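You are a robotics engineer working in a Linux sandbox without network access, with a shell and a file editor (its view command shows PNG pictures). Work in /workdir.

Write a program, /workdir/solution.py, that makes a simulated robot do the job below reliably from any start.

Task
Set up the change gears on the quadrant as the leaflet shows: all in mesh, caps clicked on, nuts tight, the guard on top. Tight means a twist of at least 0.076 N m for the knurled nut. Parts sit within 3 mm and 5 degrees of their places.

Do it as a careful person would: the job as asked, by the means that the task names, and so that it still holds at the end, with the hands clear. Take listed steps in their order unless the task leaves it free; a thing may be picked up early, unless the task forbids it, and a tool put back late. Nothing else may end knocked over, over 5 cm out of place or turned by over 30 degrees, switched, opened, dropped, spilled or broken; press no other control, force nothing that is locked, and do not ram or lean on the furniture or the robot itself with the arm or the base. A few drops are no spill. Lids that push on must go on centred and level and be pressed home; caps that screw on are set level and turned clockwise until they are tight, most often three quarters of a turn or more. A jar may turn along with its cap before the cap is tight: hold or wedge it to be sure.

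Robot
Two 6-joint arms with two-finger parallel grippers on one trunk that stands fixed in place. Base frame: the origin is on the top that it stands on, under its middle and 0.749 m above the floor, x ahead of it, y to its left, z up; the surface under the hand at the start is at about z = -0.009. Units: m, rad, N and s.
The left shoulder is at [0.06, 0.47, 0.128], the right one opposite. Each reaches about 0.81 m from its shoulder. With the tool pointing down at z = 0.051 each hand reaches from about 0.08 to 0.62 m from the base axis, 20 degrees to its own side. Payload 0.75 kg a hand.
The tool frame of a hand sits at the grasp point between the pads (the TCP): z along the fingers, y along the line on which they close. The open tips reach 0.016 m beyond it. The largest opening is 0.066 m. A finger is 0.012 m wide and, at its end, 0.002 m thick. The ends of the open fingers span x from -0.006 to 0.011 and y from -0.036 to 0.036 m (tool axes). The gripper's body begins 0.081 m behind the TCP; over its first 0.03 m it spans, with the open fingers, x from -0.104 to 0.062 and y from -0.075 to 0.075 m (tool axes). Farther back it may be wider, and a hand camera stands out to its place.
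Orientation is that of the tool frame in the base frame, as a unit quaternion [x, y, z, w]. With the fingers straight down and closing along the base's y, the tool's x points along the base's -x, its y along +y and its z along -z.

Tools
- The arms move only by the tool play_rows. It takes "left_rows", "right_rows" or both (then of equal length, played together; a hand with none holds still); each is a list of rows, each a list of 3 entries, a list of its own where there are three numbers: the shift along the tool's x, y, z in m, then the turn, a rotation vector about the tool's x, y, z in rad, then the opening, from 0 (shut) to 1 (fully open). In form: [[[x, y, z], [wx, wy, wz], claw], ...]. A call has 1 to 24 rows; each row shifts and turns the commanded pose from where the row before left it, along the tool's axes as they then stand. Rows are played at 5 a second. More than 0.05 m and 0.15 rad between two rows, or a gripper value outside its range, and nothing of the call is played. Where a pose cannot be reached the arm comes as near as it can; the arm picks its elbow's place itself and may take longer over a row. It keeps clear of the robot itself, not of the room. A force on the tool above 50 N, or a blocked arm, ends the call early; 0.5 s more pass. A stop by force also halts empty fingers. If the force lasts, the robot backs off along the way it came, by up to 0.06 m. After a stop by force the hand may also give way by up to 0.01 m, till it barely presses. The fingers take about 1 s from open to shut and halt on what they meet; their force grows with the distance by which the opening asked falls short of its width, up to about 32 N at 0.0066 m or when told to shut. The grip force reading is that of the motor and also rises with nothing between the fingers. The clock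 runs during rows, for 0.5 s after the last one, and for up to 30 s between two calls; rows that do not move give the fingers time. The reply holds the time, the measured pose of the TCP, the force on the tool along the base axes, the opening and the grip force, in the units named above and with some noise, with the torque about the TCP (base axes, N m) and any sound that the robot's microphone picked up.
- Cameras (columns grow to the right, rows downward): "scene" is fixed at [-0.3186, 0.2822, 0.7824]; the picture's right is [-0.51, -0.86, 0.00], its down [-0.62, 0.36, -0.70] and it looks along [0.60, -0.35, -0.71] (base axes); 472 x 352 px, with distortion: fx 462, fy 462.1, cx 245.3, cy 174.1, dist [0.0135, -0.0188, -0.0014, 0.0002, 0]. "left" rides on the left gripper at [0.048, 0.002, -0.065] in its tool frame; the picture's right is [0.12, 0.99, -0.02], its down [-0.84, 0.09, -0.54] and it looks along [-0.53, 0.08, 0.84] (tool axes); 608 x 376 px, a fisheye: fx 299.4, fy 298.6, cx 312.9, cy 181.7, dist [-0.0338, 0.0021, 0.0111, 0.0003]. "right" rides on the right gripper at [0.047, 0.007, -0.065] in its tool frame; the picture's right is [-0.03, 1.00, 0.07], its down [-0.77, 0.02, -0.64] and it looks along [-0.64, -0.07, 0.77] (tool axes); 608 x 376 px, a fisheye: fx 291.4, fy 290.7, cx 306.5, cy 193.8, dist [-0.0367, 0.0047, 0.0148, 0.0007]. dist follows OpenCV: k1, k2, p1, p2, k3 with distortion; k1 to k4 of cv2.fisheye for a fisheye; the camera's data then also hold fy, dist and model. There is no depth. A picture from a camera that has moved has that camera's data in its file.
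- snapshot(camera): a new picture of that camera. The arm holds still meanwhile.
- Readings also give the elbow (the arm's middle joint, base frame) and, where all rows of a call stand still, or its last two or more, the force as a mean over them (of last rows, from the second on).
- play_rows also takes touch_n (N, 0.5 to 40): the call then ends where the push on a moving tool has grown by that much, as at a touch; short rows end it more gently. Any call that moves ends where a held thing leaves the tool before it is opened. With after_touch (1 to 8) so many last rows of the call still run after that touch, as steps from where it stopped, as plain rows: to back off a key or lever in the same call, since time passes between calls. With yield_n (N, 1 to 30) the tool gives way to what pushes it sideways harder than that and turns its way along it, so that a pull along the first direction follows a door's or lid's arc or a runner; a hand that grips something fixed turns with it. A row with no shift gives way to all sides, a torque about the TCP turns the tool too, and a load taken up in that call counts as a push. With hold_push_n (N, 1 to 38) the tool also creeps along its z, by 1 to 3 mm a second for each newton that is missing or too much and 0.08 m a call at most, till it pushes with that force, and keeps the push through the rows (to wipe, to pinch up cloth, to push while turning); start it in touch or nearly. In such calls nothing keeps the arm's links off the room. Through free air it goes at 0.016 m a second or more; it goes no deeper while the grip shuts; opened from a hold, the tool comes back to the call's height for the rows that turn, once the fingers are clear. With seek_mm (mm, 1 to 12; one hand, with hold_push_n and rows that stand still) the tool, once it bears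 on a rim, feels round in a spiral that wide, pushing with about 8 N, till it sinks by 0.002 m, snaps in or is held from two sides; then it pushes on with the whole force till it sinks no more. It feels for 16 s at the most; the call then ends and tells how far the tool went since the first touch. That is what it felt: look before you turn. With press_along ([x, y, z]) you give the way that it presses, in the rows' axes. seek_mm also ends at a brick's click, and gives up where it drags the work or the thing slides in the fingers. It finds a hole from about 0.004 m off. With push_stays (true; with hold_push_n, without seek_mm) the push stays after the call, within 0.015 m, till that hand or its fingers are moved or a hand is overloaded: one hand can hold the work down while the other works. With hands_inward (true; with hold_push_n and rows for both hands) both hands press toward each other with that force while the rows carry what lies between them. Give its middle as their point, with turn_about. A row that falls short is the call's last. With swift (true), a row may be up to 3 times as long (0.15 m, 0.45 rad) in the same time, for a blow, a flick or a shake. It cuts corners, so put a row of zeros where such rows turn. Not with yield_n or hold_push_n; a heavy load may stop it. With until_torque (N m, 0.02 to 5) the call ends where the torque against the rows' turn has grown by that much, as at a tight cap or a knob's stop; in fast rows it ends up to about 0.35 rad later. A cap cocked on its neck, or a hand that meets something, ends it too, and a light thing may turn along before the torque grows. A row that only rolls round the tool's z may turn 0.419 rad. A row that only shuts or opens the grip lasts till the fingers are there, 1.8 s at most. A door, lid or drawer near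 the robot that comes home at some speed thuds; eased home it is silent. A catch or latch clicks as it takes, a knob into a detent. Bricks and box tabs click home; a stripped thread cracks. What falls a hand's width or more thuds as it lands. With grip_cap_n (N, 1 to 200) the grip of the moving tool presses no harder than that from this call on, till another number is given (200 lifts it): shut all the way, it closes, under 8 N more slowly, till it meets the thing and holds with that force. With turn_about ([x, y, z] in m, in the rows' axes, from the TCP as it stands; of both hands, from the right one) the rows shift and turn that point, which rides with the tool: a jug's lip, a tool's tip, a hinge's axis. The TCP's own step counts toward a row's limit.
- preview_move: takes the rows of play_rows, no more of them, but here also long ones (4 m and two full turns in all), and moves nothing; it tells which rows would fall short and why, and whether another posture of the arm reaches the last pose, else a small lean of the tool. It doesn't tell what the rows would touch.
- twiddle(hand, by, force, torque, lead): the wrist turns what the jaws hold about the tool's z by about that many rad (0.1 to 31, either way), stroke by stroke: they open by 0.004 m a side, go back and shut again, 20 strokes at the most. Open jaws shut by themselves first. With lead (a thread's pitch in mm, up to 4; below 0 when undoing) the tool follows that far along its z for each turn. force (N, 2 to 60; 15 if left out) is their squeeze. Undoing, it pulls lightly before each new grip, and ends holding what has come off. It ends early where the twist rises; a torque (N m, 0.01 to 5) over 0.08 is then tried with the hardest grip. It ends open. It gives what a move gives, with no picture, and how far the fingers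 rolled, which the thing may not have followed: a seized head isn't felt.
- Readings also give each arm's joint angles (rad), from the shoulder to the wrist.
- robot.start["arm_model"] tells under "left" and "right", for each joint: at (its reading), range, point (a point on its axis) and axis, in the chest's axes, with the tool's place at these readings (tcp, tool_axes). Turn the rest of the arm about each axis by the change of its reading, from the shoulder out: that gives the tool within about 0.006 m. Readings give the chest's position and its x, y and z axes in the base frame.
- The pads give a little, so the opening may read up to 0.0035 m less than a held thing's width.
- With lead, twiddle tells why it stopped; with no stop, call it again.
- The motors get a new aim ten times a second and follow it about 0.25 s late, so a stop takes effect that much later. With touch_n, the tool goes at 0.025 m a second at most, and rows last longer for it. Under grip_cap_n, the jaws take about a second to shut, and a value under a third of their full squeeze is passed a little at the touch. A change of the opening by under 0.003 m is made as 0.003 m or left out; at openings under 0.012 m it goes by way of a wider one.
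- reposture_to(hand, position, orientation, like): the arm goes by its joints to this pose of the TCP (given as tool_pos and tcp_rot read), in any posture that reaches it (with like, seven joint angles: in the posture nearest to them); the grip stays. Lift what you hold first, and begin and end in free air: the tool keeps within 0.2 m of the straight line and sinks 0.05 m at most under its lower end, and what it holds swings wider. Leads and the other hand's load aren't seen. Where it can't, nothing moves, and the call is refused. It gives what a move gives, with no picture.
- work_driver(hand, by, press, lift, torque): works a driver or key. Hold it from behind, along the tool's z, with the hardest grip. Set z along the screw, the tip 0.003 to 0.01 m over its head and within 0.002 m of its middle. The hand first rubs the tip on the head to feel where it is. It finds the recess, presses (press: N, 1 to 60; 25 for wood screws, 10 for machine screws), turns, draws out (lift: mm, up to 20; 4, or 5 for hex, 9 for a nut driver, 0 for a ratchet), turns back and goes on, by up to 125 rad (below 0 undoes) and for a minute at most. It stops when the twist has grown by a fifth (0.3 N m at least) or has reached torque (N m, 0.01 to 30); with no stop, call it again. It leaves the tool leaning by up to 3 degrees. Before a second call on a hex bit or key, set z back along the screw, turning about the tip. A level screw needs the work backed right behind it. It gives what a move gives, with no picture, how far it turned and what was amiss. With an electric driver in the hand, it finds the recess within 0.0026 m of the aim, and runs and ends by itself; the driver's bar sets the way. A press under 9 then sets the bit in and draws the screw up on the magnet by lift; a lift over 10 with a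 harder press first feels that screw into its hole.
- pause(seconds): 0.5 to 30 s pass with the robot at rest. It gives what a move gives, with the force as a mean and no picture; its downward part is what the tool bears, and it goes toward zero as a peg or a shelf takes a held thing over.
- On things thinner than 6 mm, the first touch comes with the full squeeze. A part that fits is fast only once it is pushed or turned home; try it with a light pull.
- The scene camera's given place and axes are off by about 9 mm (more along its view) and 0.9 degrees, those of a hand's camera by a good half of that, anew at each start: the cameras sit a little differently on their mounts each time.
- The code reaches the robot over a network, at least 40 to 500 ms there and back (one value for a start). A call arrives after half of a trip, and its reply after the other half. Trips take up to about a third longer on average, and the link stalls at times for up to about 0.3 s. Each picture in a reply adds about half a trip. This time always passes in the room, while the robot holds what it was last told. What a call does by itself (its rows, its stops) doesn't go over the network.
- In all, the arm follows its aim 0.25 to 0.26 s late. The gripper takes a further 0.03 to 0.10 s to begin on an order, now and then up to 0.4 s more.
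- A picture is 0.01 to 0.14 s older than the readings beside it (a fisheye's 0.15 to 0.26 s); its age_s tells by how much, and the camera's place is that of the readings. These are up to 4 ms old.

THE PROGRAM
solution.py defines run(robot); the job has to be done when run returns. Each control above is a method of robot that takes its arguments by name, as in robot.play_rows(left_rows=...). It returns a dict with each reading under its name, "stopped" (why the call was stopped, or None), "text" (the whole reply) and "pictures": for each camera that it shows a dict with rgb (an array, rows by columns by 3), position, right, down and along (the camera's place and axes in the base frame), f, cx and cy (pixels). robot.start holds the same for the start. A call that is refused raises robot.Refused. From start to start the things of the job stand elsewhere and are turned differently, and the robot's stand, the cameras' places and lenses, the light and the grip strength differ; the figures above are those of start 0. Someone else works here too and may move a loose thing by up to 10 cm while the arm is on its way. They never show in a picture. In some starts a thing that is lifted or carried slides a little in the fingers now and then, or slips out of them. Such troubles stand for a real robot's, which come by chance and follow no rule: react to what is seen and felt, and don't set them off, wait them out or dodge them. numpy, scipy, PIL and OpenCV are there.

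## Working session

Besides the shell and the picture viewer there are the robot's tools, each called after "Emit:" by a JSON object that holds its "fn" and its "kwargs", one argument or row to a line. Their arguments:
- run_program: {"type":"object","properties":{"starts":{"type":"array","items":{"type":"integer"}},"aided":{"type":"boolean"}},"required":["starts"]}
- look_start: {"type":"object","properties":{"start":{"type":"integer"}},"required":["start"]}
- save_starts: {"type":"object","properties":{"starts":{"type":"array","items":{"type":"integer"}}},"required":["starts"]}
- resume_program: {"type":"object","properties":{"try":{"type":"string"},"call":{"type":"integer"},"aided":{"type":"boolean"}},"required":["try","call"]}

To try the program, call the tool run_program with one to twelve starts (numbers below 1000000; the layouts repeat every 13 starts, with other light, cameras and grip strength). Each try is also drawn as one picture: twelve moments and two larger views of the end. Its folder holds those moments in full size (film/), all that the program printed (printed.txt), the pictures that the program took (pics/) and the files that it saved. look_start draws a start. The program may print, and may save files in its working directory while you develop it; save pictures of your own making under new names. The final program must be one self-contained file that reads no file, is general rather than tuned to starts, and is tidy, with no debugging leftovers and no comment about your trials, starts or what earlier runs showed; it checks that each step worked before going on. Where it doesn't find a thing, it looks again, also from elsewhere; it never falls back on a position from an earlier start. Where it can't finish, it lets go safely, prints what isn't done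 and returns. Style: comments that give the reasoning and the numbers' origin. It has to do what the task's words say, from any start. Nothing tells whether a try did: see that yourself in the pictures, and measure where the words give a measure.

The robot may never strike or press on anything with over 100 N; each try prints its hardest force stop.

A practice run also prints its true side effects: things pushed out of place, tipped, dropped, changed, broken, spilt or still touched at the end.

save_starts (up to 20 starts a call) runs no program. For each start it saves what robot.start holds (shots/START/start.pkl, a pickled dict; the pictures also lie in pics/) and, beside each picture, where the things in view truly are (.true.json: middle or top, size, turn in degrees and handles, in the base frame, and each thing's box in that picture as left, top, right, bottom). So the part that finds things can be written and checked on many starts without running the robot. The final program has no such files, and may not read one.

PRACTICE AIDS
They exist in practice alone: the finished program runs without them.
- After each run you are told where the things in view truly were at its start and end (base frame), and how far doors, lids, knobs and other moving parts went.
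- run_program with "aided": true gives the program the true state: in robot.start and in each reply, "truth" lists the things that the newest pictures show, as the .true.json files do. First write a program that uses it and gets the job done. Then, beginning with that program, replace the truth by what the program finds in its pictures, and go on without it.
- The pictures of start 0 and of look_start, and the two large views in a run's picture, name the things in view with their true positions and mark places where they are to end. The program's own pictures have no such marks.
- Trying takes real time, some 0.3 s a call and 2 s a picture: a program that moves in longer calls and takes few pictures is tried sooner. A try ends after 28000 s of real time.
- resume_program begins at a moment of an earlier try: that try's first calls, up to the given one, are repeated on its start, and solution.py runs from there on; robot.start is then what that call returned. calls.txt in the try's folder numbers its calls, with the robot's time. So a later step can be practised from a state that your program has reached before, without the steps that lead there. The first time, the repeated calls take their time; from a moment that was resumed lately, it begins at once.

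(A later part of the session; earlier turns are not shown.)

```bash
cd /workdir && cat src/95_job.py src/70_arm.py
```

```text
# ------------------------------------------------------------------------------------------------
# The job
# ------------------------------------------------------------------------------------------------

# The leaflet's steps: a part, its stud (counted from the spindle's), the height of its underside
# over the plate in mm, and the wheel that it meshes with.
Step = collections.namedtuple("Step", "kind stud level mate", defaults=[None])
LOWER, UPPER = FLANGE_HEIGHT, FLANGE_HEIGHT + WHEEL_HEIGHT
STEPS = [*(Step(SLEEVE, stud, 0) for stud in range(4)),
         Step(BLACK, 0, LOWER), Step(RED, 1, LOWER, BLACK),
         Step(GOLD, 2, LOWER), Step(GREEN, 3, LOWER, GOLD),
         Step(SILVER, 1, UPPER), Step(BLUE, 2, UPPER, SILVER),
         Step(COLLAR, 0, UPPER), Step(COLLAR, 3, UPPER),
         Step(CAP, 1, SLEEVE_HEIGHT), Step(CAP, 2, SLEEVE_HEIGHT),
         Step(NUT, 0, SLEEVE_HEIGHT), Step(NUT, 3, SLEEVE_HEIGHT),
         Step(GUARD, None, POST_TOP - PLATE_TOP)]

SEATED = 2.5 * MM       # heights are seen to about a millimetre; a part that hangs is 8 mm high
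HOVER = 3 * MM
# Over its seat stand a cap that hasn't clicked, and a nut on the thread's start (six turns of 1 mm).
PROUD = {CAP: 3 * MM, NUT: 6.5 * MM}
STROKE = 5.2            # rad of the wrist's roll
TIGHT = 0.13            # N m: the 0.076 asked for, with room for the reading's noise


def describe(step):
    return step.kind.name + (" on the posts" if step.stud is None else f" on stud {step.stud + 1}")


def mesh_turn(kind, pose, mate):
    """The least turn of a wheel at this pose that brings its teeth into the gaps of its mate."""
    toward = bearing(mate.pose[:2, 3] - pose[:2, 3])
    return wrap(kind.teeth * (toward - yaw_of(pose))
                + mate.shape.teeth * (toward + np.pi - yaw_of(mate.pose)) - np.pi) / kind.teeth


class Fitter(Retriever):
    """Builds the gear train."""

    def seat(self, step):
        stud = (0, 0) if step.stud is None else STUDS[step.stud]
        return self.quadrant.pose @ shift(*np.r_[stud, PLATE_TOP + step.level] * MM * self.size)

    def key_and_mesh(self, step):
        """Looks at the sleeve's key and the mate's teeth. Gives the seat turned to suit each."""
        wheels = {part.shape: part for part in self.fitted}
        # The black key can't be told from the black wheel, but that wheel shows where it is.
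        guide = wheels[BLACK] if step.stud == 0 and BLACK in wheels else self.fitted[step.stud]
        self.find_key(guide, doubt=0.4)
        keyed = shift(*self.seat(step)[:3, 3]) @ turn(z=yaw_of(guide.pose))
        if not step.mate:
            return keyed, keyed
        self.refit(wheels[step.mate], self.look(self.busy))
        return keyed, keyed @ turn(z=mesh_turn(step.kind, keyed, wheels[step.mate]))

    def bring_over(self, arm, seat, entry):
        """Holds the part just over the height at which it meets what it goes onto."""
        self.travel(arm, raised(seat, entry + 16 * MM) @ inv(arm.grip))
        arm.settle(raised(seat, entry + 9 * MM) @ inv(arm.grip), tries=1)
        self.check_grip(arm)
        arm.settle(raised(seat, entry + HOVER) @ inv(arm.grip))

    def work_down(self, arm, stages, last_rim, swing):
        """Lowers the part through stages, each a turn of its seat and a height over that. From a
        push of some 10 N on it would pivot in the fingers, and no longer slide on a rim; so it
        goes in small steps, and is stirred as soon as it bears on something. Once it is well past
        the last rim, only friction is left, and a firmer push sets it straight."""
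        def above():
            say(' down',height*1000,step_between(seat,arm.pose@arm.grip)*1000,arm.push-unloaded) #DEV
            return (arm.pose @ arm.grip)[2, 3] - seat[2, 3]

        unloaded, height, stirs = arm.push, np.inf, [1.0, 1.0, 0.7, 0.7, 0.4, 0.4]
        for seat, end in stages:
            while height > end - 3 * MM or above() > end + SEATED:
                step, push, trail = (2.4, 12, 8) if above() < last_rim - 4 * MM else (1.4, TOUCH, 4)
                height = min(height, above()) - step * MM
                arm.lower(raised(seat, height) @ inv(arm.grip))
                if arm.push - unloaded < push and above() < height + trail * MM:
                    continue
                if above() < end + SEATED:
                    break
                if not stirs:
                    raise Trouble(f"the {arm.load.shape.name} won't go down")
                height, strength = above() - 0.5 * MM, stirs.pop()
                say('STIR',strength) #DEV
                arm.stir(raised(seat, height) @ inv(arm.grip), seat, (1.5 + 4 * strength) * MM,
                         swing * strength)

    def put_on(self, step):
        """Fetches a part and slides it home. Gives the pose in which it is left."""
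        def over_seat(level):
            return (level - step.level) * MM * self.size

        kind, proud = step.kind, PROUD.get(step.kind, 0)
        if kind.teeth or kind is COLLAR:
            keyed, meshed = self.key_and_mesh(step)
            arm = self.fetch(kind, keyed, 1).arm
            entry, last_rim, swing = over_seat(SLEEVE_HEIGHT), over_seat(KEY_TOP), 16 * DEG
            # A lower wheel meets the key first and turns its sleeve into mesh; an upper one meets
            # its mate's teeth first and turns the mate till the key fits.
            stages = [(keyed, 0)]
            if step.mate and step.level == LOWER:
                stages, last_rim = [(keyed, over_seat(KEY_TOP - 1)), (meshed, 0)], over_seat(UPPER)
            elif step.mate:
                stages.insert(0, (meshed, over_seat(KEY_TOP + 3)))
        else:
            _, arm, _, seat = self.fetch(kind, self.seat(step), 2 * (kind is GUARD))
            if kind is NUT:
                seat = self.wound_back(arm, seat, seat @ inv(arm.grip)) @ arm.grip
            top = PIN_TOP if kind is GUARD else STUD_TOPS[step.stud]
            entry = last_rim = over_seat(top - PLATE_TOP)
            swing, stages = 2 * DEG, [(seat, proud)]
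        seat = stages[-1][0]
        for tries_left in (1, 0):
            self.bring_over(arm, stages[0][0], entry)
            try:
                self.work_down(arm, stages, last_rim, swing)
                self.check_grip(arm, pushed=True)
                if norm(arm.load.pose[:3, 3] - raised(seat, proud)[:3, 3]) < 3.5 * MM:
                    break
                raise Trouble(f"the {kind.name} is seen off its seat")
            except Trouble:
                say('RETRY',sys.exception()) #DEV
                self.jams += tries_left
                if not tries_left or not holds(arm, arm.load):
                    raise
                arm.move(raised(seat, entry + 10 * MM) @ inv(arm.grip), SLOW)
                self.check_grip(arm, pushed=True)
        left = seat @ turn(z=yaw_of(arm.load.pose) - yaw_of(seat))
        if kind is NUT:
            self.turn_nut(arm, seat, raised(seat, proud) @ inv(arm.grip), STROKE, 23)
        self.let_go(arm)
        return left

    def see_on_stud(self, arm, part):
        """Looks at a part that is held to be at its seat. Gives how far above that it is."""
        kind, seat, shot = part.shape, part.pose, self.look(arm)
        steps = shifts(16 * MM, UP) + 14 * MM * UP
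        spread = freedom(0.7 * MM, 3 * MM, 0.02 * (kind is GUARD), yaw_freedom(kind))
        fits = []
        for share, some in ((1.0, shifts(2 * MM, UP)), (0.9, steps)):
            part.pose = seat
            seek(part, [shot], some, tooth_turns(kind), self.others())
            fits.append((share * fit(part, [shot], spread, others=self.others()), part.pose))
        clarity, seen = max(fits, key=lambda pair: pair[0])
        part.pose = seen; record(shot,'stud',part); say('stud',fits[0][0],clarity,step_between(seat,seen)*1000) #DEV
        part.pose = seat @ turn(z=yaw_of(seen) - yaw_of(seat))
        return clarity, seen[2, 3] - seat[2, 3]

    def is_seated(self, part, least):
        """Whether a part shows at its seat with at least this clarity. One that hangs above its
        seat counts as a loose one again."""
        clarity, height = self.see_on_stud(self.busy, part)
        self.last_seen[part.shape] = part.pose[:2, 3]
        self.loose = [other for other in self.loose if not overlap(part, other)]
        hangs = height > PROUD.get(part.shape, 0) + 3.5 * MM
        if clarity > least and hangs:
            self.loose.append(Thing(part.shape, raised(part.pose, height), part.size))
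        return clarity > least and not hangs

    def mount(self, step):
        """Gets a part onto its stud and sees that it is there."""
        part = Thing(step.kind, self.seat(step), self.size)
        # The last try may have left one there, or one that slipped out has fallen into place.
        if norm(self.last_seen.get(step.kind, np.inf) - part.pose[:2, 3]) < 0.02:
            self.hover(part)
            if self.is_seated(part, 0.33):
                return part
        self.retrieve(step.kind)
        part.pose = self.put_on(step)
        if not self.is_seated(part, 0.25):
            raise Trouble("it isn't seen in its place")
        return part

    def has_clicked(self):
        return any(sound in arm.heard for arm in self.arms for sound in ("snap", "click"))

    def click_home(self, cap):
        """Presses on the cap with the shut fingertips: a grip would slide at the force it needs."""
        for _ in range(3):
            if self.has_clicked():
                return
            arm = self.hover(cap)
            arm.set_fingers(0.0)
            self.look(arm)
            touch = arm.pose
            touch[:3, 3] += cap.point([0, 0, CAP.height]) - apply(touch, [PAD_X, 0, TIP_Z])
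            arm.settle(raised(touch, PROUD[CAP] + 4 * MM), 1 * MM, 2 * MM)
            with contextlib.suppress(Trouble):
                # The arm gives about 1.6 N for each millimetre; a cap takes up to 32 N.
                for depth in np.arange(2, 30, 3) * MM:
                    arm.lower(raised(touch, -depth))
                    say('press',depth*1000,step_between(touch,arm.pose)[:3]*1000,arm.reply[arm.side + "_wrist_force"]) #DEV
                    if self.has_clicked() or arm.push > 42:
                        break
            arm.move(raised(touch, 8 * MM), SLOW)
            arm.opening = FULL_GAP
            arm.fly(raised(touch, VIEW_HEIGHT), GENTLE)
            self.see_on_stud(arm, cap) #DEV
        if not self.has_clicked():
            raise Trouble("no click was heard")

    def turn_nut(self, arm, seat, hand, angle, rows):
        """Turns the gripped nut clockwise under a light push. True if it ran up tight."""
        poses = [swung(raised(hand, -2.5 * MM), seat, -a) for a in np.linspace(0, angle, rows)]
        try:
            arm.follow(poses + poses[-1:], swift=True, until_torque=TIGHT)
        except Trouble:
            if "torque" not in str(arm.reply["stopped"]):
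                raise
            return True
        finally: say('stroke',arm.q[5],apply(inv(arm.pose),seat[:3,3])*1000,arm.gap*1000) #DEV
        return False

    def wound_back(self, arm, seat, hand):
        """The pose swung about the seat so that the wrist has a whole stroke before it."""
        return swung(hand, seat, SIDE[arm.side] * arm.joints(hand)[5] + STROKE / 2)

    def tighten(self, nut):
        """Runs a nut down stroke by stroke. Where it stops, a short slow turn proves the twist,
        with the nut in the middle of the pads: pads that slip long walk off it and loosen it."""
        arm, seat, stopped = self.busy, nut.pose, False
        arm.opening = opening_for(nut)
        hand = self.wound_back(arm, seat, seat @ hands_round(nut, 0.0)[0])
        for _ in range(18):
            arm.roll_to(arm.joints(hand)[5])
            clarity, height = self.see_on_stud(arm, nut)
            if clarity < SEEN:
                raise Trouble("the nut is no longer on its stud")
            proving = stopped and height < SEATED
            grip = raised(hand, height) @ shift(x=-3 * MM * proving)
            arm.settle(grip, 1 * MM, 2 * MM)
            arm.set_fingers(0.0)
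            stopped = self.turn_nut(arm, seat, grip, *((0.3, 10) if proving else (STROKE, 23)))
            arm.set_fingers(opening_for(nut))
            if proving and stopped:
                arm.fly(raised(arm.pose, VIEW_HEIGHT), GENTLE)
                return
        raise Trouble("the nut doesn't come tight")

    def carry_out(self, step):
        """Does a step, with new tries where it fails."""
        self.jams = 0
        for arm in self.arms:
            arm.heard = ""
        for self.failures in range(10):
            try:
                part = self.mount(step)
                if step.kind is CAP:
                    self.click_home(part)
                if step.kind is NUT:
                    self.tighten(part)
                self.fitted.append(part)
                del self.last_seen[step.kind]
                return
            except Trouble as trouble:
                print(f"{describe(step)}: {trouble}")
                say('TROUBLE',trouble); checkpoint(self,'trouble') #DEV
                self.recover()
        raise Trouble("ten tries of a step failed")


def run(robot):
    fitter = Fitter(robot)
    try:
        fitter.survey()
        for step in STEPS:
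            fitter.carry_out(step)
        print("The gears are set up, with the caps clicked on, the nuts tight and the guard on top.")
    except Trouble as trouble:
        left = ", ".join(describe(step) for step in STEPS[len(fitter.fitted):])
        print(f"Giving up, as {trouble}. Not done: {left}.")
    try:
        fitter.park()
    except Trouble as trouble:
        print(f"The hand is not back at its rest: {trouble}")


# ------------------------------------------------------------------------------------------------
# Moving an arm
# ------------------------------------------------------------------------------------------------

FULL_GAP = 0.066
FAST, GENTLE, SLOW = 0.03, 0.015, 0.004     # m a row; a row lasts 0.2 s
TURN_LEVER = 0.24                           # a turn counts as a shift at this radius
# The joints' ranges, less room for the motors to lead them; an elbow that is straighter than this
# follows its aim poorly.
JOINT_LOW = np.array([-2.9, -1.7, 0.5, -1.0, 0.35, -2.85])
JOINT_HIGH = np.array([2.9, 1.17, 3.0, 1.0, 2.15, 2.85])
# A joint that turns back sticks for up to 20 mm of the hand's aim. So where it matters, the joints
# always arrive in one sense: that in which they run as the hand comes down, after this run-up.
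RUN_UP = np.array([4, 9, 9, 0, -18, 0]) / 1000
ARRIVAL = np.sign(RUN_UP)
BIAS_LIMIT = np.repeat([12 * MM, 2 * DEG], 3)


def lag(q, sense):
    """By how much the joints come to rest off their aims after running in this sense (1 or -1
    each): they sag and they stick, the shoulder the more the farther out the hand is."""
    lever = UPPER_ARM * np.sin(q[1] + CRANK) + FOREARM * np.sin(q[1] + q[2])
    sag = np.array([0, 41 * lever - 5, 5.5, 0, 3.4, 0])
    friction = np.array([2.6, 23 * lever + 2, 7, 3, 3.7, 3])
    return (sag - sense * friction) / 1000


class Arm:
    """One arm. q are its joints' readings and aim is what its motors were last told."""

    def __init__(self, robot, side):
        self.robot, self.side = robot, side
        self.calibration = Calibration(side, robot.start)
        self.play = np.zeros(len(PLAY_SPREAD))
        self.heard = ""
        self.note(robot.start)
        # At the start the hand is told to point straight down and has sagged at the shoulder.
        sagged = np.clip(self.q[[1, 2, 4]].sum() - np.pi, 0, 0.03)
        self.aim = inverse(side, shift(*forward(side, self.q - sagged * np.array(
            [0, 0.65, 0.1, 0, 0.25, 0]))[:3, 3]) @ DOWN)
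        self.bias = np.zeros(6)
        self.opening = FULL_GAP
        self.load = self.grip = None    # the part in the hand, and its pose in the tool frame

    def note(self, reply):
        self.q = read_joints(self.side, reply)
        self.gap = reply[self.side + "_finger_gap"]
        self.push = reply[self.side + "_wrist_force"][2]
        self.heard += str(reply.get("heard", ""))
        self.reply = reply

    @property
    def pose(self):
        return self.calibration.hand(self.q, self.play)

    def joints(self, pose):
        return self.calibration.joints(pose, self.play)

    def reaches(self, pose):
        q = self.joints(pose)
        return bool(np.all((JOINT_LOW < q) & (q < JOINT_HIGH)))

    def rows(self, aims, start):
        poses = [forward(self.side, q) for q in (start, *aims)]
        steps = [inv(old) @ new for old, new in zip(poses, poses[1:])]
        return {self.side + "_rows": [[step[:3, 3].tolist(), rotvec(step).tolist(),
                                       float(np.clip(self.opening / FULL_GAP, 0, 1))]
                                      for step in steps]}

    def run(self, aims, **options):
        """Tells the motors these aims, one a row."""
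        for first in range(0, len(aims), 24):
            some = aims[first:first + 24]
            try:
                self.note(self.robot.play_rows(**self.rows(some, self.aim), **options))
            except self.robot.Refused as refusal:
                raise Trouble(f"the robot refused a move: {refusal}") from refusal
            if self.reply["stopped"] or "out of reach" in self.reply["text"]:
                self.aim, self.bias = self.q, np.zeros(6)   # the robot goes on from where it stands
                raise Trouble(self.reply["stopped"] or f"a pose is out of the {self.side} reach")
            self.aim = some[-1]

    def way(self, start, end, shares):
        """Joint angles at these shares of a way that swings round the shoulder, and along which
        the hand's height and its distance from the shoulder change evenly."""
        ends = [forward(self.side, q)[:3, 3] - shoulder(self.side) for q in (start, end)]
        first, last = np.array([(bearing(place), norm(place[:2]), place[2]) for place in ends])
        aims = []
        for share in shares:
            pose = forward(self.side, start + share * (end - start))
            angle, out, up = first + share * (last - first)
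            pose[:3, 3] = shoulder(self.side) + [out * np.cos(angle), out * np.sin(angle), up]
            aims.append(inverse(self.side, pose))
        return aims

    def length(self, start, end):
        poses = [forward(self.side, q) for q in self.way(start, end, np.linspace(0, 1, 7))]
        steps = np.array([step_between(old, new) for old, new in zip(poses, poses[1:])])
        return 6 * (norm(steps.reshape(-1, 2, 3), axis=2) * [1, TURN_LEVER]).max()

    def glide(self, start, end, stride, **options):
        """Leads the aim from start to end, speeding up and slowing down over two rows, and lets
        the arm come to rest. Jerks would shift the play in its joints."""
        ramp = [0.25, 0.65] if stride > SLOW else []
        speeds = ramp + [1] * max(1, int(self.length(start, end) / stride + 1 - 2 * sum(ramp)))
        speeds += ramp[::-1] + [0]
        lead_in = np.linspace(self.aim, start, int(self.length(self.aim, start) / GENTLE + 1.9))
        self.run([*lead_in[1:], *self.way(start, end, np.cumsum(speeds) / sum(speeds))], **options)

    def aim_for(self, q, sense):
        return inverse(self.side, nudged(forward(self.side, q - lag(q, sense)), self.bias))

    def drive(self, goal, stride):
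        """Moves the joints. Each aim first takes up its joint's friction, so all start together."""
        sense = np.clip((goal - self.q) / 0.004, -1, 1)
        self.glide(self.aim_for(self.q, sense), self.aim_for(goal, sense), stride)

    def move(self, pose, stride=FAST):
        """Moves the hand to a pose of the bench frame, or as near as what it touches lets it."""
        self.drive(self.joints(pose), stride)

    def lower(self, pose, **options):
        """Goes on down to a pose from where the hand has settled."""
        self.glide(self.aim, self.aim_for(self.joints(pose), ARRIVAL), SLOW, **options)

    def learn(self, pose, share=0.7):
        """Makes up in the next moves for what the hand, in free air, has ended off this pose.
        Turns under a degree are left: the robot follows such small ones only by jumps."""
        miss = step_between(self.pose, pose)
        miss[3:] *= norm(miss[3:]) > 1 * DEG
        self.bias = np.clip(self.bias + share * miss, -BIAS_LIMIT, BIAS_LIMIT)
        return miss

    def fly(self, pose, stride=FAST):
        self.move(pose, stride)
        self.learn(pose)

    def settle(self, pose, aside=0.5 * MM, up=1.2 * MM, tries=6):
        """Comes down to a pose in free air, and again while the hand ends off it. Up to 2 mm of a
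        miss are chance, so less and less is made up for."""
        bias, goal, misses = self.bias, self.joints(pose), [0.0]
        for count in range(tries):
            if count or np.any((goal - self.q) * ARRIVAL < abs(RUN_UP) / 4):
                self.drive(goal - RUN_UP, SLOW)
            self.lower(pose)
            misses.append(norm(step_between(self.pose, pose)[:3]))
            sure = misses[-1] > (4 if count else 1.5) * MM
            miss = self.learn(pose, 0.8 if sure else 1 / (2 + count / 2))
            say('  settle',count,miss*1000) #DEV
            if norm(miss[:2]) < aside * (1 + count / 5) and abs(miss[2]) < up and not miss[3:].any():
                break
            if min(misses[-2:]) > 5 * MM:
                self.bias = bias
                raise Trouble(f"the {self.side} hand stays {misses[-1] / MM:.0f} mm off its aim")

    def follow(self, poses, **options):
        """Leads the settled hand through poses, one a row."""
        self.run([self.aim_for(self.joints(pose), ARRIVAL) for pose in poses], **options)

    def stir(self, pose, axis, radius, swing):
        """Leads the hand twice round a pose, and rocks it about the z axis of another pose, so that
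        a part that bears on a rim drops in as it passes its place. The wrist does the circling,
        as it sticks least."""
        poses, wrist = [], shift(z=-WRIST_TO_TCP)
        for row in range(1, 23):
            strength, phase = min(1, row / 8, max(0, 21 - row) / 4), row * np.pi / 3.5
            lean = turn(*strength * radius / WRIST_TO_TCP * np.array([np.cos(phase), np.sin(phase)]))
            poses.append(swung(pose, axis, strength * swing * np.sin(0.45 * phase))
                         @ wrist @ lean @ inv(wrist))
        self.follow(poses)

    def roll_to(self, angle):
        """Rolls the wrist alone, which may go 0.419 rad a row."""
        angles = np.linspace(self.aim[5], angle, int(abs(angle - self.aim[5]) / 0.4) + 2)
        self.run([np.r_[self.aim[:5], a] for a in (*angles[1:], angle)])

    def has_room(self, poses):
        """Whether the robot would let the hand pass through these poses, clear of its own body."""
        stations = [self.aim] + [self.aim_for(self.joints(pose), ARRIVAL) for pose in poses]
        legs = list(zip(stations, stations[1:]))
        lengths = np.array([self.length(*leg) for leg in legs])
        counts = 1 + lengths // max(FAST, lengths.sum() / (24 - len(legs)))
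        aims = [aim for leg, count in zip(legs, counts)
                for aim in self.way(*leg, np.arange(1, count + 1) / count)]
        try:
            return "short" not in self.robot.preview_move(**self.rows(aims, self.aim))["text"]
        except self.robot.Refused:
            return False

    def set_fingers(self, opening, **options):
        self.opening = opening
        self.run([self.aim] * 3, **options)

    def shoot(self):
        data = self.robot.snapshot(camera=self.side)["pictures"][self.side]
        return Shot(data, self.calibration, self.q, self.gap, self.play)
```

```bash
cd /workdir && cat dev/harness.py dev/full.py dev/drops.py d.py; cat tl tr sm
```

```text
# ======================= development harness (not part of the final program) =======================
import pickle, time, os, sys, glob, traceback
np.set_printoptions(suppress=True,linewidth=200,precision=2)
class Proxy:
    def __init__(s,robot,n0=0): s.r=robot; s.n=n0; s.start=robot.start; s.Refused=robot.Refused; s.log=[]; s.t=robot.start['time_s']; s.truth=robot.start.get('truth')
    def __getattr__(s,name):
        f=getattr(s.r,name)
        def call(**kw):
            s.n+=1
            r=f(**kw); s.t=r.get('time_s',s.t); s.truth=r.get('truth')
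            extra=[l for l in r['text'].split('\n') if not l.startswith(('left_','right_','chest','time','left joints','right joints','stops so far','every row','picture'))]
            if extra and name!='snapshot': say(' !',name,' / '.join(extra)[:90 if name=='preview_move' else 400])
            s.log.append((s.n,name,kw,{k:v for k,v in r.items() if k not in('pictures','text')}))
            return r
        return call
def say(*a):
    with open('trace.txt','a') as f: print(PX.n,*[round(x,2) if isinstance(x,(float,np.floating)) else x for x in a],file=f)
def _names(): return {id(v):k for k,v in globals().items() if isinstance(v,Shape) or (isinstance(v,type) and v.__module__==Shape.__module__)}
def dump(obj,f,light=False):
    N=_names()
    class P(pickle.Pickler):
        def persistent_id(s,o): return 'PX' if o is PX else N.get(id(o))
        def reducer_override(s,o):
            if isinstance(o,Picture): return object.__new__,(type(o),),{k:v for k,v in o.__dict__.items() if k not in (('edges','rgb','clear') if light else ('edges',))}
            return NotImplemented
    with open(f,'wb') as h: P(h).dump(obj)
def load(f):
    class U(pickle.Unpickler):
        def persistent_load(s,k): return globals().get(k)
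    return U(open(f,'rb')).load()
def checkpoint(w,tag=''): dump(w,'ck%d.pkl'%PX.n); say('CHECKPOINT',tag,'t=%.0f'%PX.t)
REC=[]
def record(shot,tag,*things):
    shot=copy.copy(shot); [shot.__dict__.pop(k,0) for k in ('edges','rgb','clear')]
    REC.append((PX.n,shot.n,tag,shot,[Thing(t.shape,t.pose.copy(),t.size) for t in things]))
_shoot=Arm.shoot
def _sh(self):
    x=_shoot(self); x.n=PX.n; x.truth=PX.truth; return x
Arm.shoot=_sh
def run(robot):
    global PX,RESUME
    if isinstance(RESUME,list):
        RESUME=min(RESUME,key=lambda r:abs([e[3]['time_s'] for e in pickle.load(open(glob.glob('/workdir/runs/%s*/log.pkl'%r[0])[0],'rb')) if e[0]<=r[1] and 'time_s' in e[3]][-1]-robot.start['time_s']))
    PX=Proxy(robot,RESUME[1] if RESUME else 0); t=time.time()
    try:
        w=load(glob.glob('/workdir/runs/%s*/ck%d.pkl'%RESUME)[0]) if RESUME else None
        main(PX,w)
    except Exception:
        say(traceback.format_exc()[-700:]); print(traceback.format_exc()[-200:])
        if globals().get("W"): checkpoint(W,"crash")
    finally:
        pickle.dump(PX.log,open('log.pkl','wb')); dump(REC,'rec.pkl',True); print('calls',PX.n,'real %.0f cpu %.0f mem %d'%(time.time()-t,time.process_time(),__import__('resource').getrusage(0).ru_maxrss/1000))
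def main(robot,w):
    global W
    if not w: W=w=Fitter(robot); w.survey(); dump(w,'survey.pkl'); w.shots=None; checkpoint(w); say([(p.shape.name[:4],round(float(p.clarity),2)) for p in w.loose],w.size)
    else:
        for k,v in dict(last_seen=w.__dict__.get('lost_at',{}),tours=1,jams=0,failures=0).items(): w.__dict__.setdefault(k,v)
        if open(glob.glob('/workdir/runs/%s*/trace.txt'%RESUME[0])[0]).read().count('%d CHECKPOINT trouble'%RESUME[1]): W=w; w.recover()
    W=w
    for step in STEPS[len(w.fitted):][:globals().get('LIMIT',99)]:
        say('STEP',describe(step)); w.carry_out(step); checkpoint(w)
    w.park(); print('DONE')
def main(robot,w):
    global W
    if not w: W=w=Fitter(robot); w.survey(); w.shots=None; checkpoint(w)
    W=w; rng=np.random.default_rng(int(abs(w.quadrant.pose[1,3])*1e6))
    kinds=[SLEEVE,CAP,NUT,COLLAR,[RED,BLACK,GOLD,GREEN][rng.integers(4)]]
    for kind in [kinds[i] for i in rng.permutation(5)]:
        t0=PX.n
        try:
            say('STEP',kind.name)
            seat=w.quadrant.pose@shift(*(np.r_[STUDS[rng.integers(4)],60]+np.r_[rng.normal(0,3 if kind.radius<.014 else 6,2),0])*MM)
            pl=w.fetch(kind,seat,0); arm=pl.arm
            H=shift(*seat[:3,3])@turn(z=yaw_of(pl.seat@pl.hand)+np.pi)@DOWN@turn(y=rng.uniform(-.3,.3))
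            H=shift(*(seat[:3,3]-(H@arm.grip)[:3,3]))@H
            w.travel(arm,H); arm.load.pose=seat; w.forget(arm.load); arm.load=None; arm.set_fingers(FULL_GAP)
            checkpoint(w)
            for k in range(3):
                try: w.retrieve(kind); break
                except Trouble as t: print(kind.name,t); say('TROUBLE',t); w.recover()
            print(kind.name,PX.n-t0,'calls',len(w.parts_of(kind)),[u['tilt'] for u in PX.truth or [] if KN.get(u['name']) is kind])
        except Trouble as t:
            print(kind.name,'outer',t); w.recover()
KN={'red change wheel':RED,'keyed sleeve':SLEEVE,'spacing collar':COLLAR,'knurled nut':NUT,'black change wheel':BLACK,'gold change wheel':GOLD,'green change wheel':GREEN,'silver change wheel':SILVER,'blue change wheel':BLUE,'retaining cap':CAP,'gear guard':GUARD}
# development helper: loads the program's sections and the recorded pictures
import sys,time,glob; sys.path.insert(0,'/workdir')
from u import *
for _f in sorted(glob.glob('/workdir/src/[0-9]*.py')): exec(compile(open(_f).read(),_f,'exec'))
np.set_printoptions(suppress=True,linewidth=200,precision=2)
def shots7(s,n=7):
    L=logs(n,s); cal={k:Calibration(k,L[0]['r']) for k in SIDE}; S=[]
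    for e in L:
        if e['kind']=='snap' and e['cam']!='scene':
            k=e['hand']; x=Shot(e['r']['pictures'][k],cal[k],read_joints(k,e['last']),e['last'][k+'_finger_gap'],np.zeros(12)); x.tag=e['tag']; x.e={a:b for a,b in e.items() if a!='r'}; S.append(x)
    return cal,S,L
def g8(im,k=127): return np.uint8(np.clip(128+im*k,0,255))
def M(s):
    c,S,G=pickle.load(open(f"/workdir/dev/m{s}.pkl","rb")); return c,[x for x in S if x.clear is not None],G
def ortho(x,c,z,w,h,res,yaw=0):
    v,u=np.mgrid[:h,:w]; P=apply(shift(c[0],c[1],z)@turn(z=yaw),np.stack([-(v-(h-1)/2)*res,-(u-(w-1)/2)*res,0*u],-1))
    px=x.project(P); return sample(x.rgb,px,cv2.INTER_CUBIC),sample(x.clear,px,cv2.INTER_NEAREST)
def lookat(x,p,half,n=220,things=(),others=()):
    # upright pinhole crop aimed at p
    d=p-x.eye; D=norm(d); d/=D; r=np.cross(d,[0,0,1.]); r/=norm(r); dn=np.cross(d,r)
    v,u=(np.mgrid[:n,:n]-(n-1)/2)*2*half/n
    im=sample(x.rgb,x.project(p+u[...,None]*r+v[...,None]*dn),cv2.INTER_CUBIC)
    for t in things:
        for P in t.outline(x,[x.hand,*others])[0]:
            e=P-x.eye; e=e*D/(e@d); cv2.circle(im,tuple(int(round((a*n/2/half+(n-1)/2)*16)) for a in (e@r,e@dn)),6,(0,255,255),-1,cv2.LINE_AA,4)
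    return im
KN={'red change wheel':RED,'keyed sleeve':SLEEVE,'spacing collar':COLLAR,'knurled nut':NUT,'black change wheel':BLACK,'gold change wheel':GOLD,'green change wheel':GREEN,'silver change wheel':SILVER,'blue change wheel':BLUE,'retaining cap':CAP,'gear guard':GUARD}
def rzmap(items,R,Z,step=0.1):
    # mean edge contrast over circles (r,z) about given axes; and flank contrast
    rs=np.arange(0,R,step); zs=np.arange(*Z,step); A=np.zeros((2,len(zs),len(rs))); N=np.zeros((2,len(zs),len(rs)))+1e-3
    for T,x in items:
        f=np.float32(x.rgb); gx=cv2.Scharr(f,-1,1,0)/32; gy=cv2.Scharr(f,-1,0,1)/32
        def ev(P,t):
            px=x.project(T.point(P*MM)); d=x.project(T.point(P*MM+t*1e-5))-px; d/=norm(d,axis=-1,keepdims=True)+1e-12
            g=norm(sample(gx,px,cv2.INTER_CUBIC)*d[...,1:]-sample(gy,px,cv2.INTER_CUBIC)*d[...,:1],axis=2)/1.7; m=sample(x.clear,px,0); return g/(g+20)*m,m
        r,z=np.meshgrid(rs,zs)
        for a in np.arange(0,6.28,0.26):
            g,m=ev(np.dstack([r*np.cos(a),r*np.sin(a),z]),np.array([-np.sin(a),np.cos(a),0])); A[0]+=g; N[0]+=m
        e=T.local(x.eye)/MM
        if norm(e[:2])>0.6*(e[2]-Z[1]):
          for sg in (1,-1):
            a=bearing(e)+sg*np.arccos(r/norm(e[:2])); g,m=ev(np.dstack([r*np.cos(a),r*np.sin(a),z]),np.array([0,0,1.])); A[1]+=g; N[1]+=m
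    A/=N; out=[]
    for a in A:
        im=cv2.applyColorMap(np.uint8(255*(a-a.min())/(a.max()-a.min()+1e-9))[::-1],cv2.COLORMAP_TURBO)[...,::-1]; out.append(im)
    a=A[0]; pk=(a==cv2.dilate(a,np.ones((9,9))))&(a>a.min()+0.45*(a.max()-a.min()))
    return np.hstack(out),sorted([(round(2*rs[j],1),round(zs[i],1),round(a[i,j],2)) for i,j in zip(*np.nonzero(pk))],key=lambda t:-t[2])[:5]
exec(open('/workdir/dev/harness.py').read()); PX=None
def series(n,side,aim):
    A=forward(side,aim); R=[]
    for k,name,kw,r in log(n):
        if name=='play_rows' and side+'_rows' in kw:
            for p,w,g in kw[side+'_rows']: A=A@shift(*p)@turn(*w)
            q=read_joints(side,r); J=jacobian(lambda x:forward(side,x),q)
            R.append((k,r['time_s'],inverse(side,A),q,-J.T@np.r_[r[side+'_wrist_force'],r[side+'_torque']]))
            if r['stopped']: A=forward(side,q)
    return [np.array(x) for x in zip(*R)]
def recs(n,start=''):
    d=glob.glob('/workdir/runs/%03d_start%s'%(n,start if start!='' else '*'))[0]; R=load(d+'/rec.pkl')
    k=[int(l.split()[0]) for l in open(d+'/calls.txt') if 'snapshot' in l]; F=sorted([f for f in glob.glob(d+'/pics/*.png') if '/000_' not in f],key=lambda f:int(f.split('/')[-1].split('_')[0]))
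    own=[e[0] for e in pickle.load(open(d+'/log.pkl','rb')) if e[1]=='snapshot']; P=dict(zip(own[::-1],F[::-1]))
    for r in R:
        if r[1] in P and not hasattr(r[3],'rgb'): r[3].rgb=np.ascontiguousarray(cv2.imread(P[r[1]])[...,::-1]); r[3].clear=np.ones((376,608),np.uint8)
    return R
def show(R,half=.03,n=250,cols=7,name='a',dots=True):
    save(name,grid([label(lookat(x,T[0].point([0,0,getattr(T[0].shape,'height',0)/3]),half or T[0].shape.radius+.012,n,T if dots else (),T),'%d %s'%(k,tag)) for _,k,tag,x,T in R],min(cols,len(R))))
def track(n,s,side,a,b,ck=None):
    # aims and joints of one arm between two calls, from the checkpoint before a
    d='/workdir/runs/%03d_start%d/'%(n,s)
    if ck: w=load(ck); c=int(ck.split('ck')[-1][:-4])
    else: c=max(k for k in (int(f.split('ck')[-1][:-4]) for f in glob.glob(d+'ck*.pkl')) if k<a); w=load(d+'ck%d.pkl'%c)
    arm=[x for x in w.arms if x.side==side][0]; A=forward(side,arm.aim); R=[]
    for k,name,kw,r in logs(n,s):
        if name=='play_rows' and side+'_rows' in kw and c<k<=b:
            for p,v,g in kw[side+'_rows']: A=A@shift(*p)@turn(*v)
            q=read_joints(side,r)
            if k>=a: R.append((k,inverse(side,A),q,np.array(r[side+'_wrist_force']),len(kw[side+'_rows'])))
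            if r['stopped']: A=forward(side,q)
    return w,arm,R
def tru(x,t,r=.02):
    c=[u for u in (x.truth or []) if KN.get(u['name']) is t.shape and norm(np.array(u['centre'][:2])-t.pose[:2,3])<r]
    return (c[0]['centre'],[v for k,v in c[0].items() if 'turn' in k or 'yaw' in k][0]) if c else None
#!/bin/bash
# usage: tl run start from to
/workdir/tr $1 $2 | awk -v a=$3 -v b=$4 '$1+0>=a && $1+0<=b' | grep -v preview | cut -c1-${5:-130}
#!/bin/bash
cat /workdir/runs/$(printf %03d $1)_start${2:-*}/trace.txt | sed 's/  */ /g; s/\[ /[/g; s/ \]/]/g'
#!/usr/bin/env python3
import sys,glob,re
def nums(s): return [float(x) for x in re.findall(r'-?\d+\.?\d*(?:e-?\d+)?',s)]
only='-b' in sys.argv; A=[a for a in sys.argv[1:] if a!='-b']
for d in sorted(glob.glob('/workdir/runs/%03d_start%s'%(int(A[0]),A[1] if len(A)>1 else '*')),key=lambda d:int(d.split('start')[1])):
    print('==',d.split('/')[-1]); S=[]
    for l in open(d+'/trace.txt'):
        p=l.split()
        if len(p)<2 or not p[0].isdigit(): continue
        n,t,r=int(p[0]),p[1],' '.join(p[2:])
        if t=='STEP': S.append(dict(n=n,name=p[2][:4]+p[-1][:1],ev=[],F=0,end=n,bad=0,cl=1))
        if not S: continue
        s=S[-1]; s['end']=n; e=s['ev']
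        if t=='PLAN': v=nums(r); e.append('%s%.0f'%('L' if 'left' in r else 'R',v[0])+('/%d'%round(v[1]) if v[1]>1 else ''))
        if t=='key': e.append('k%.0f'%(nums(r)[0]*100))
        if t=='down': v=nums(r); s['F']=max(s['F'],v[-1]); last=v
        if t in('examine','held'): s['cl']=min(s['cl'],nums(r)[t=='held'])
        if t=='STIR': e.append('S@%.0f'%last[3]); s['bad']=1
        if t in('RETRY','TROUBLE'): e.append('%s%d(%s)'%(t[:2],n,r.replace('the ','')[-28:])); s['bad']=1
        if t=='stud': v=nums(r); e.append('z%.0f'%v[4]+('?%.0f'%(v[1]*100) if v[1]<.48 else ''))
        if t in('stock','NOTE'): e.append('%s%d'%(t,n) if t=='stock' else '<%d %s>'%(n,r)); s['bad']=1
        if t=='!' and 'force on the tool passed' in r: e.append('FORCE%d'%n); s['bad']=1
    for s in S:
        if s['bad'] or not only or s is S[-1]: print(s['n'],s['name'],'n%d F%.0f c%.0f'%(s['end']-s['n'],s['F'],s['cl']*100),*s['ev'])
```

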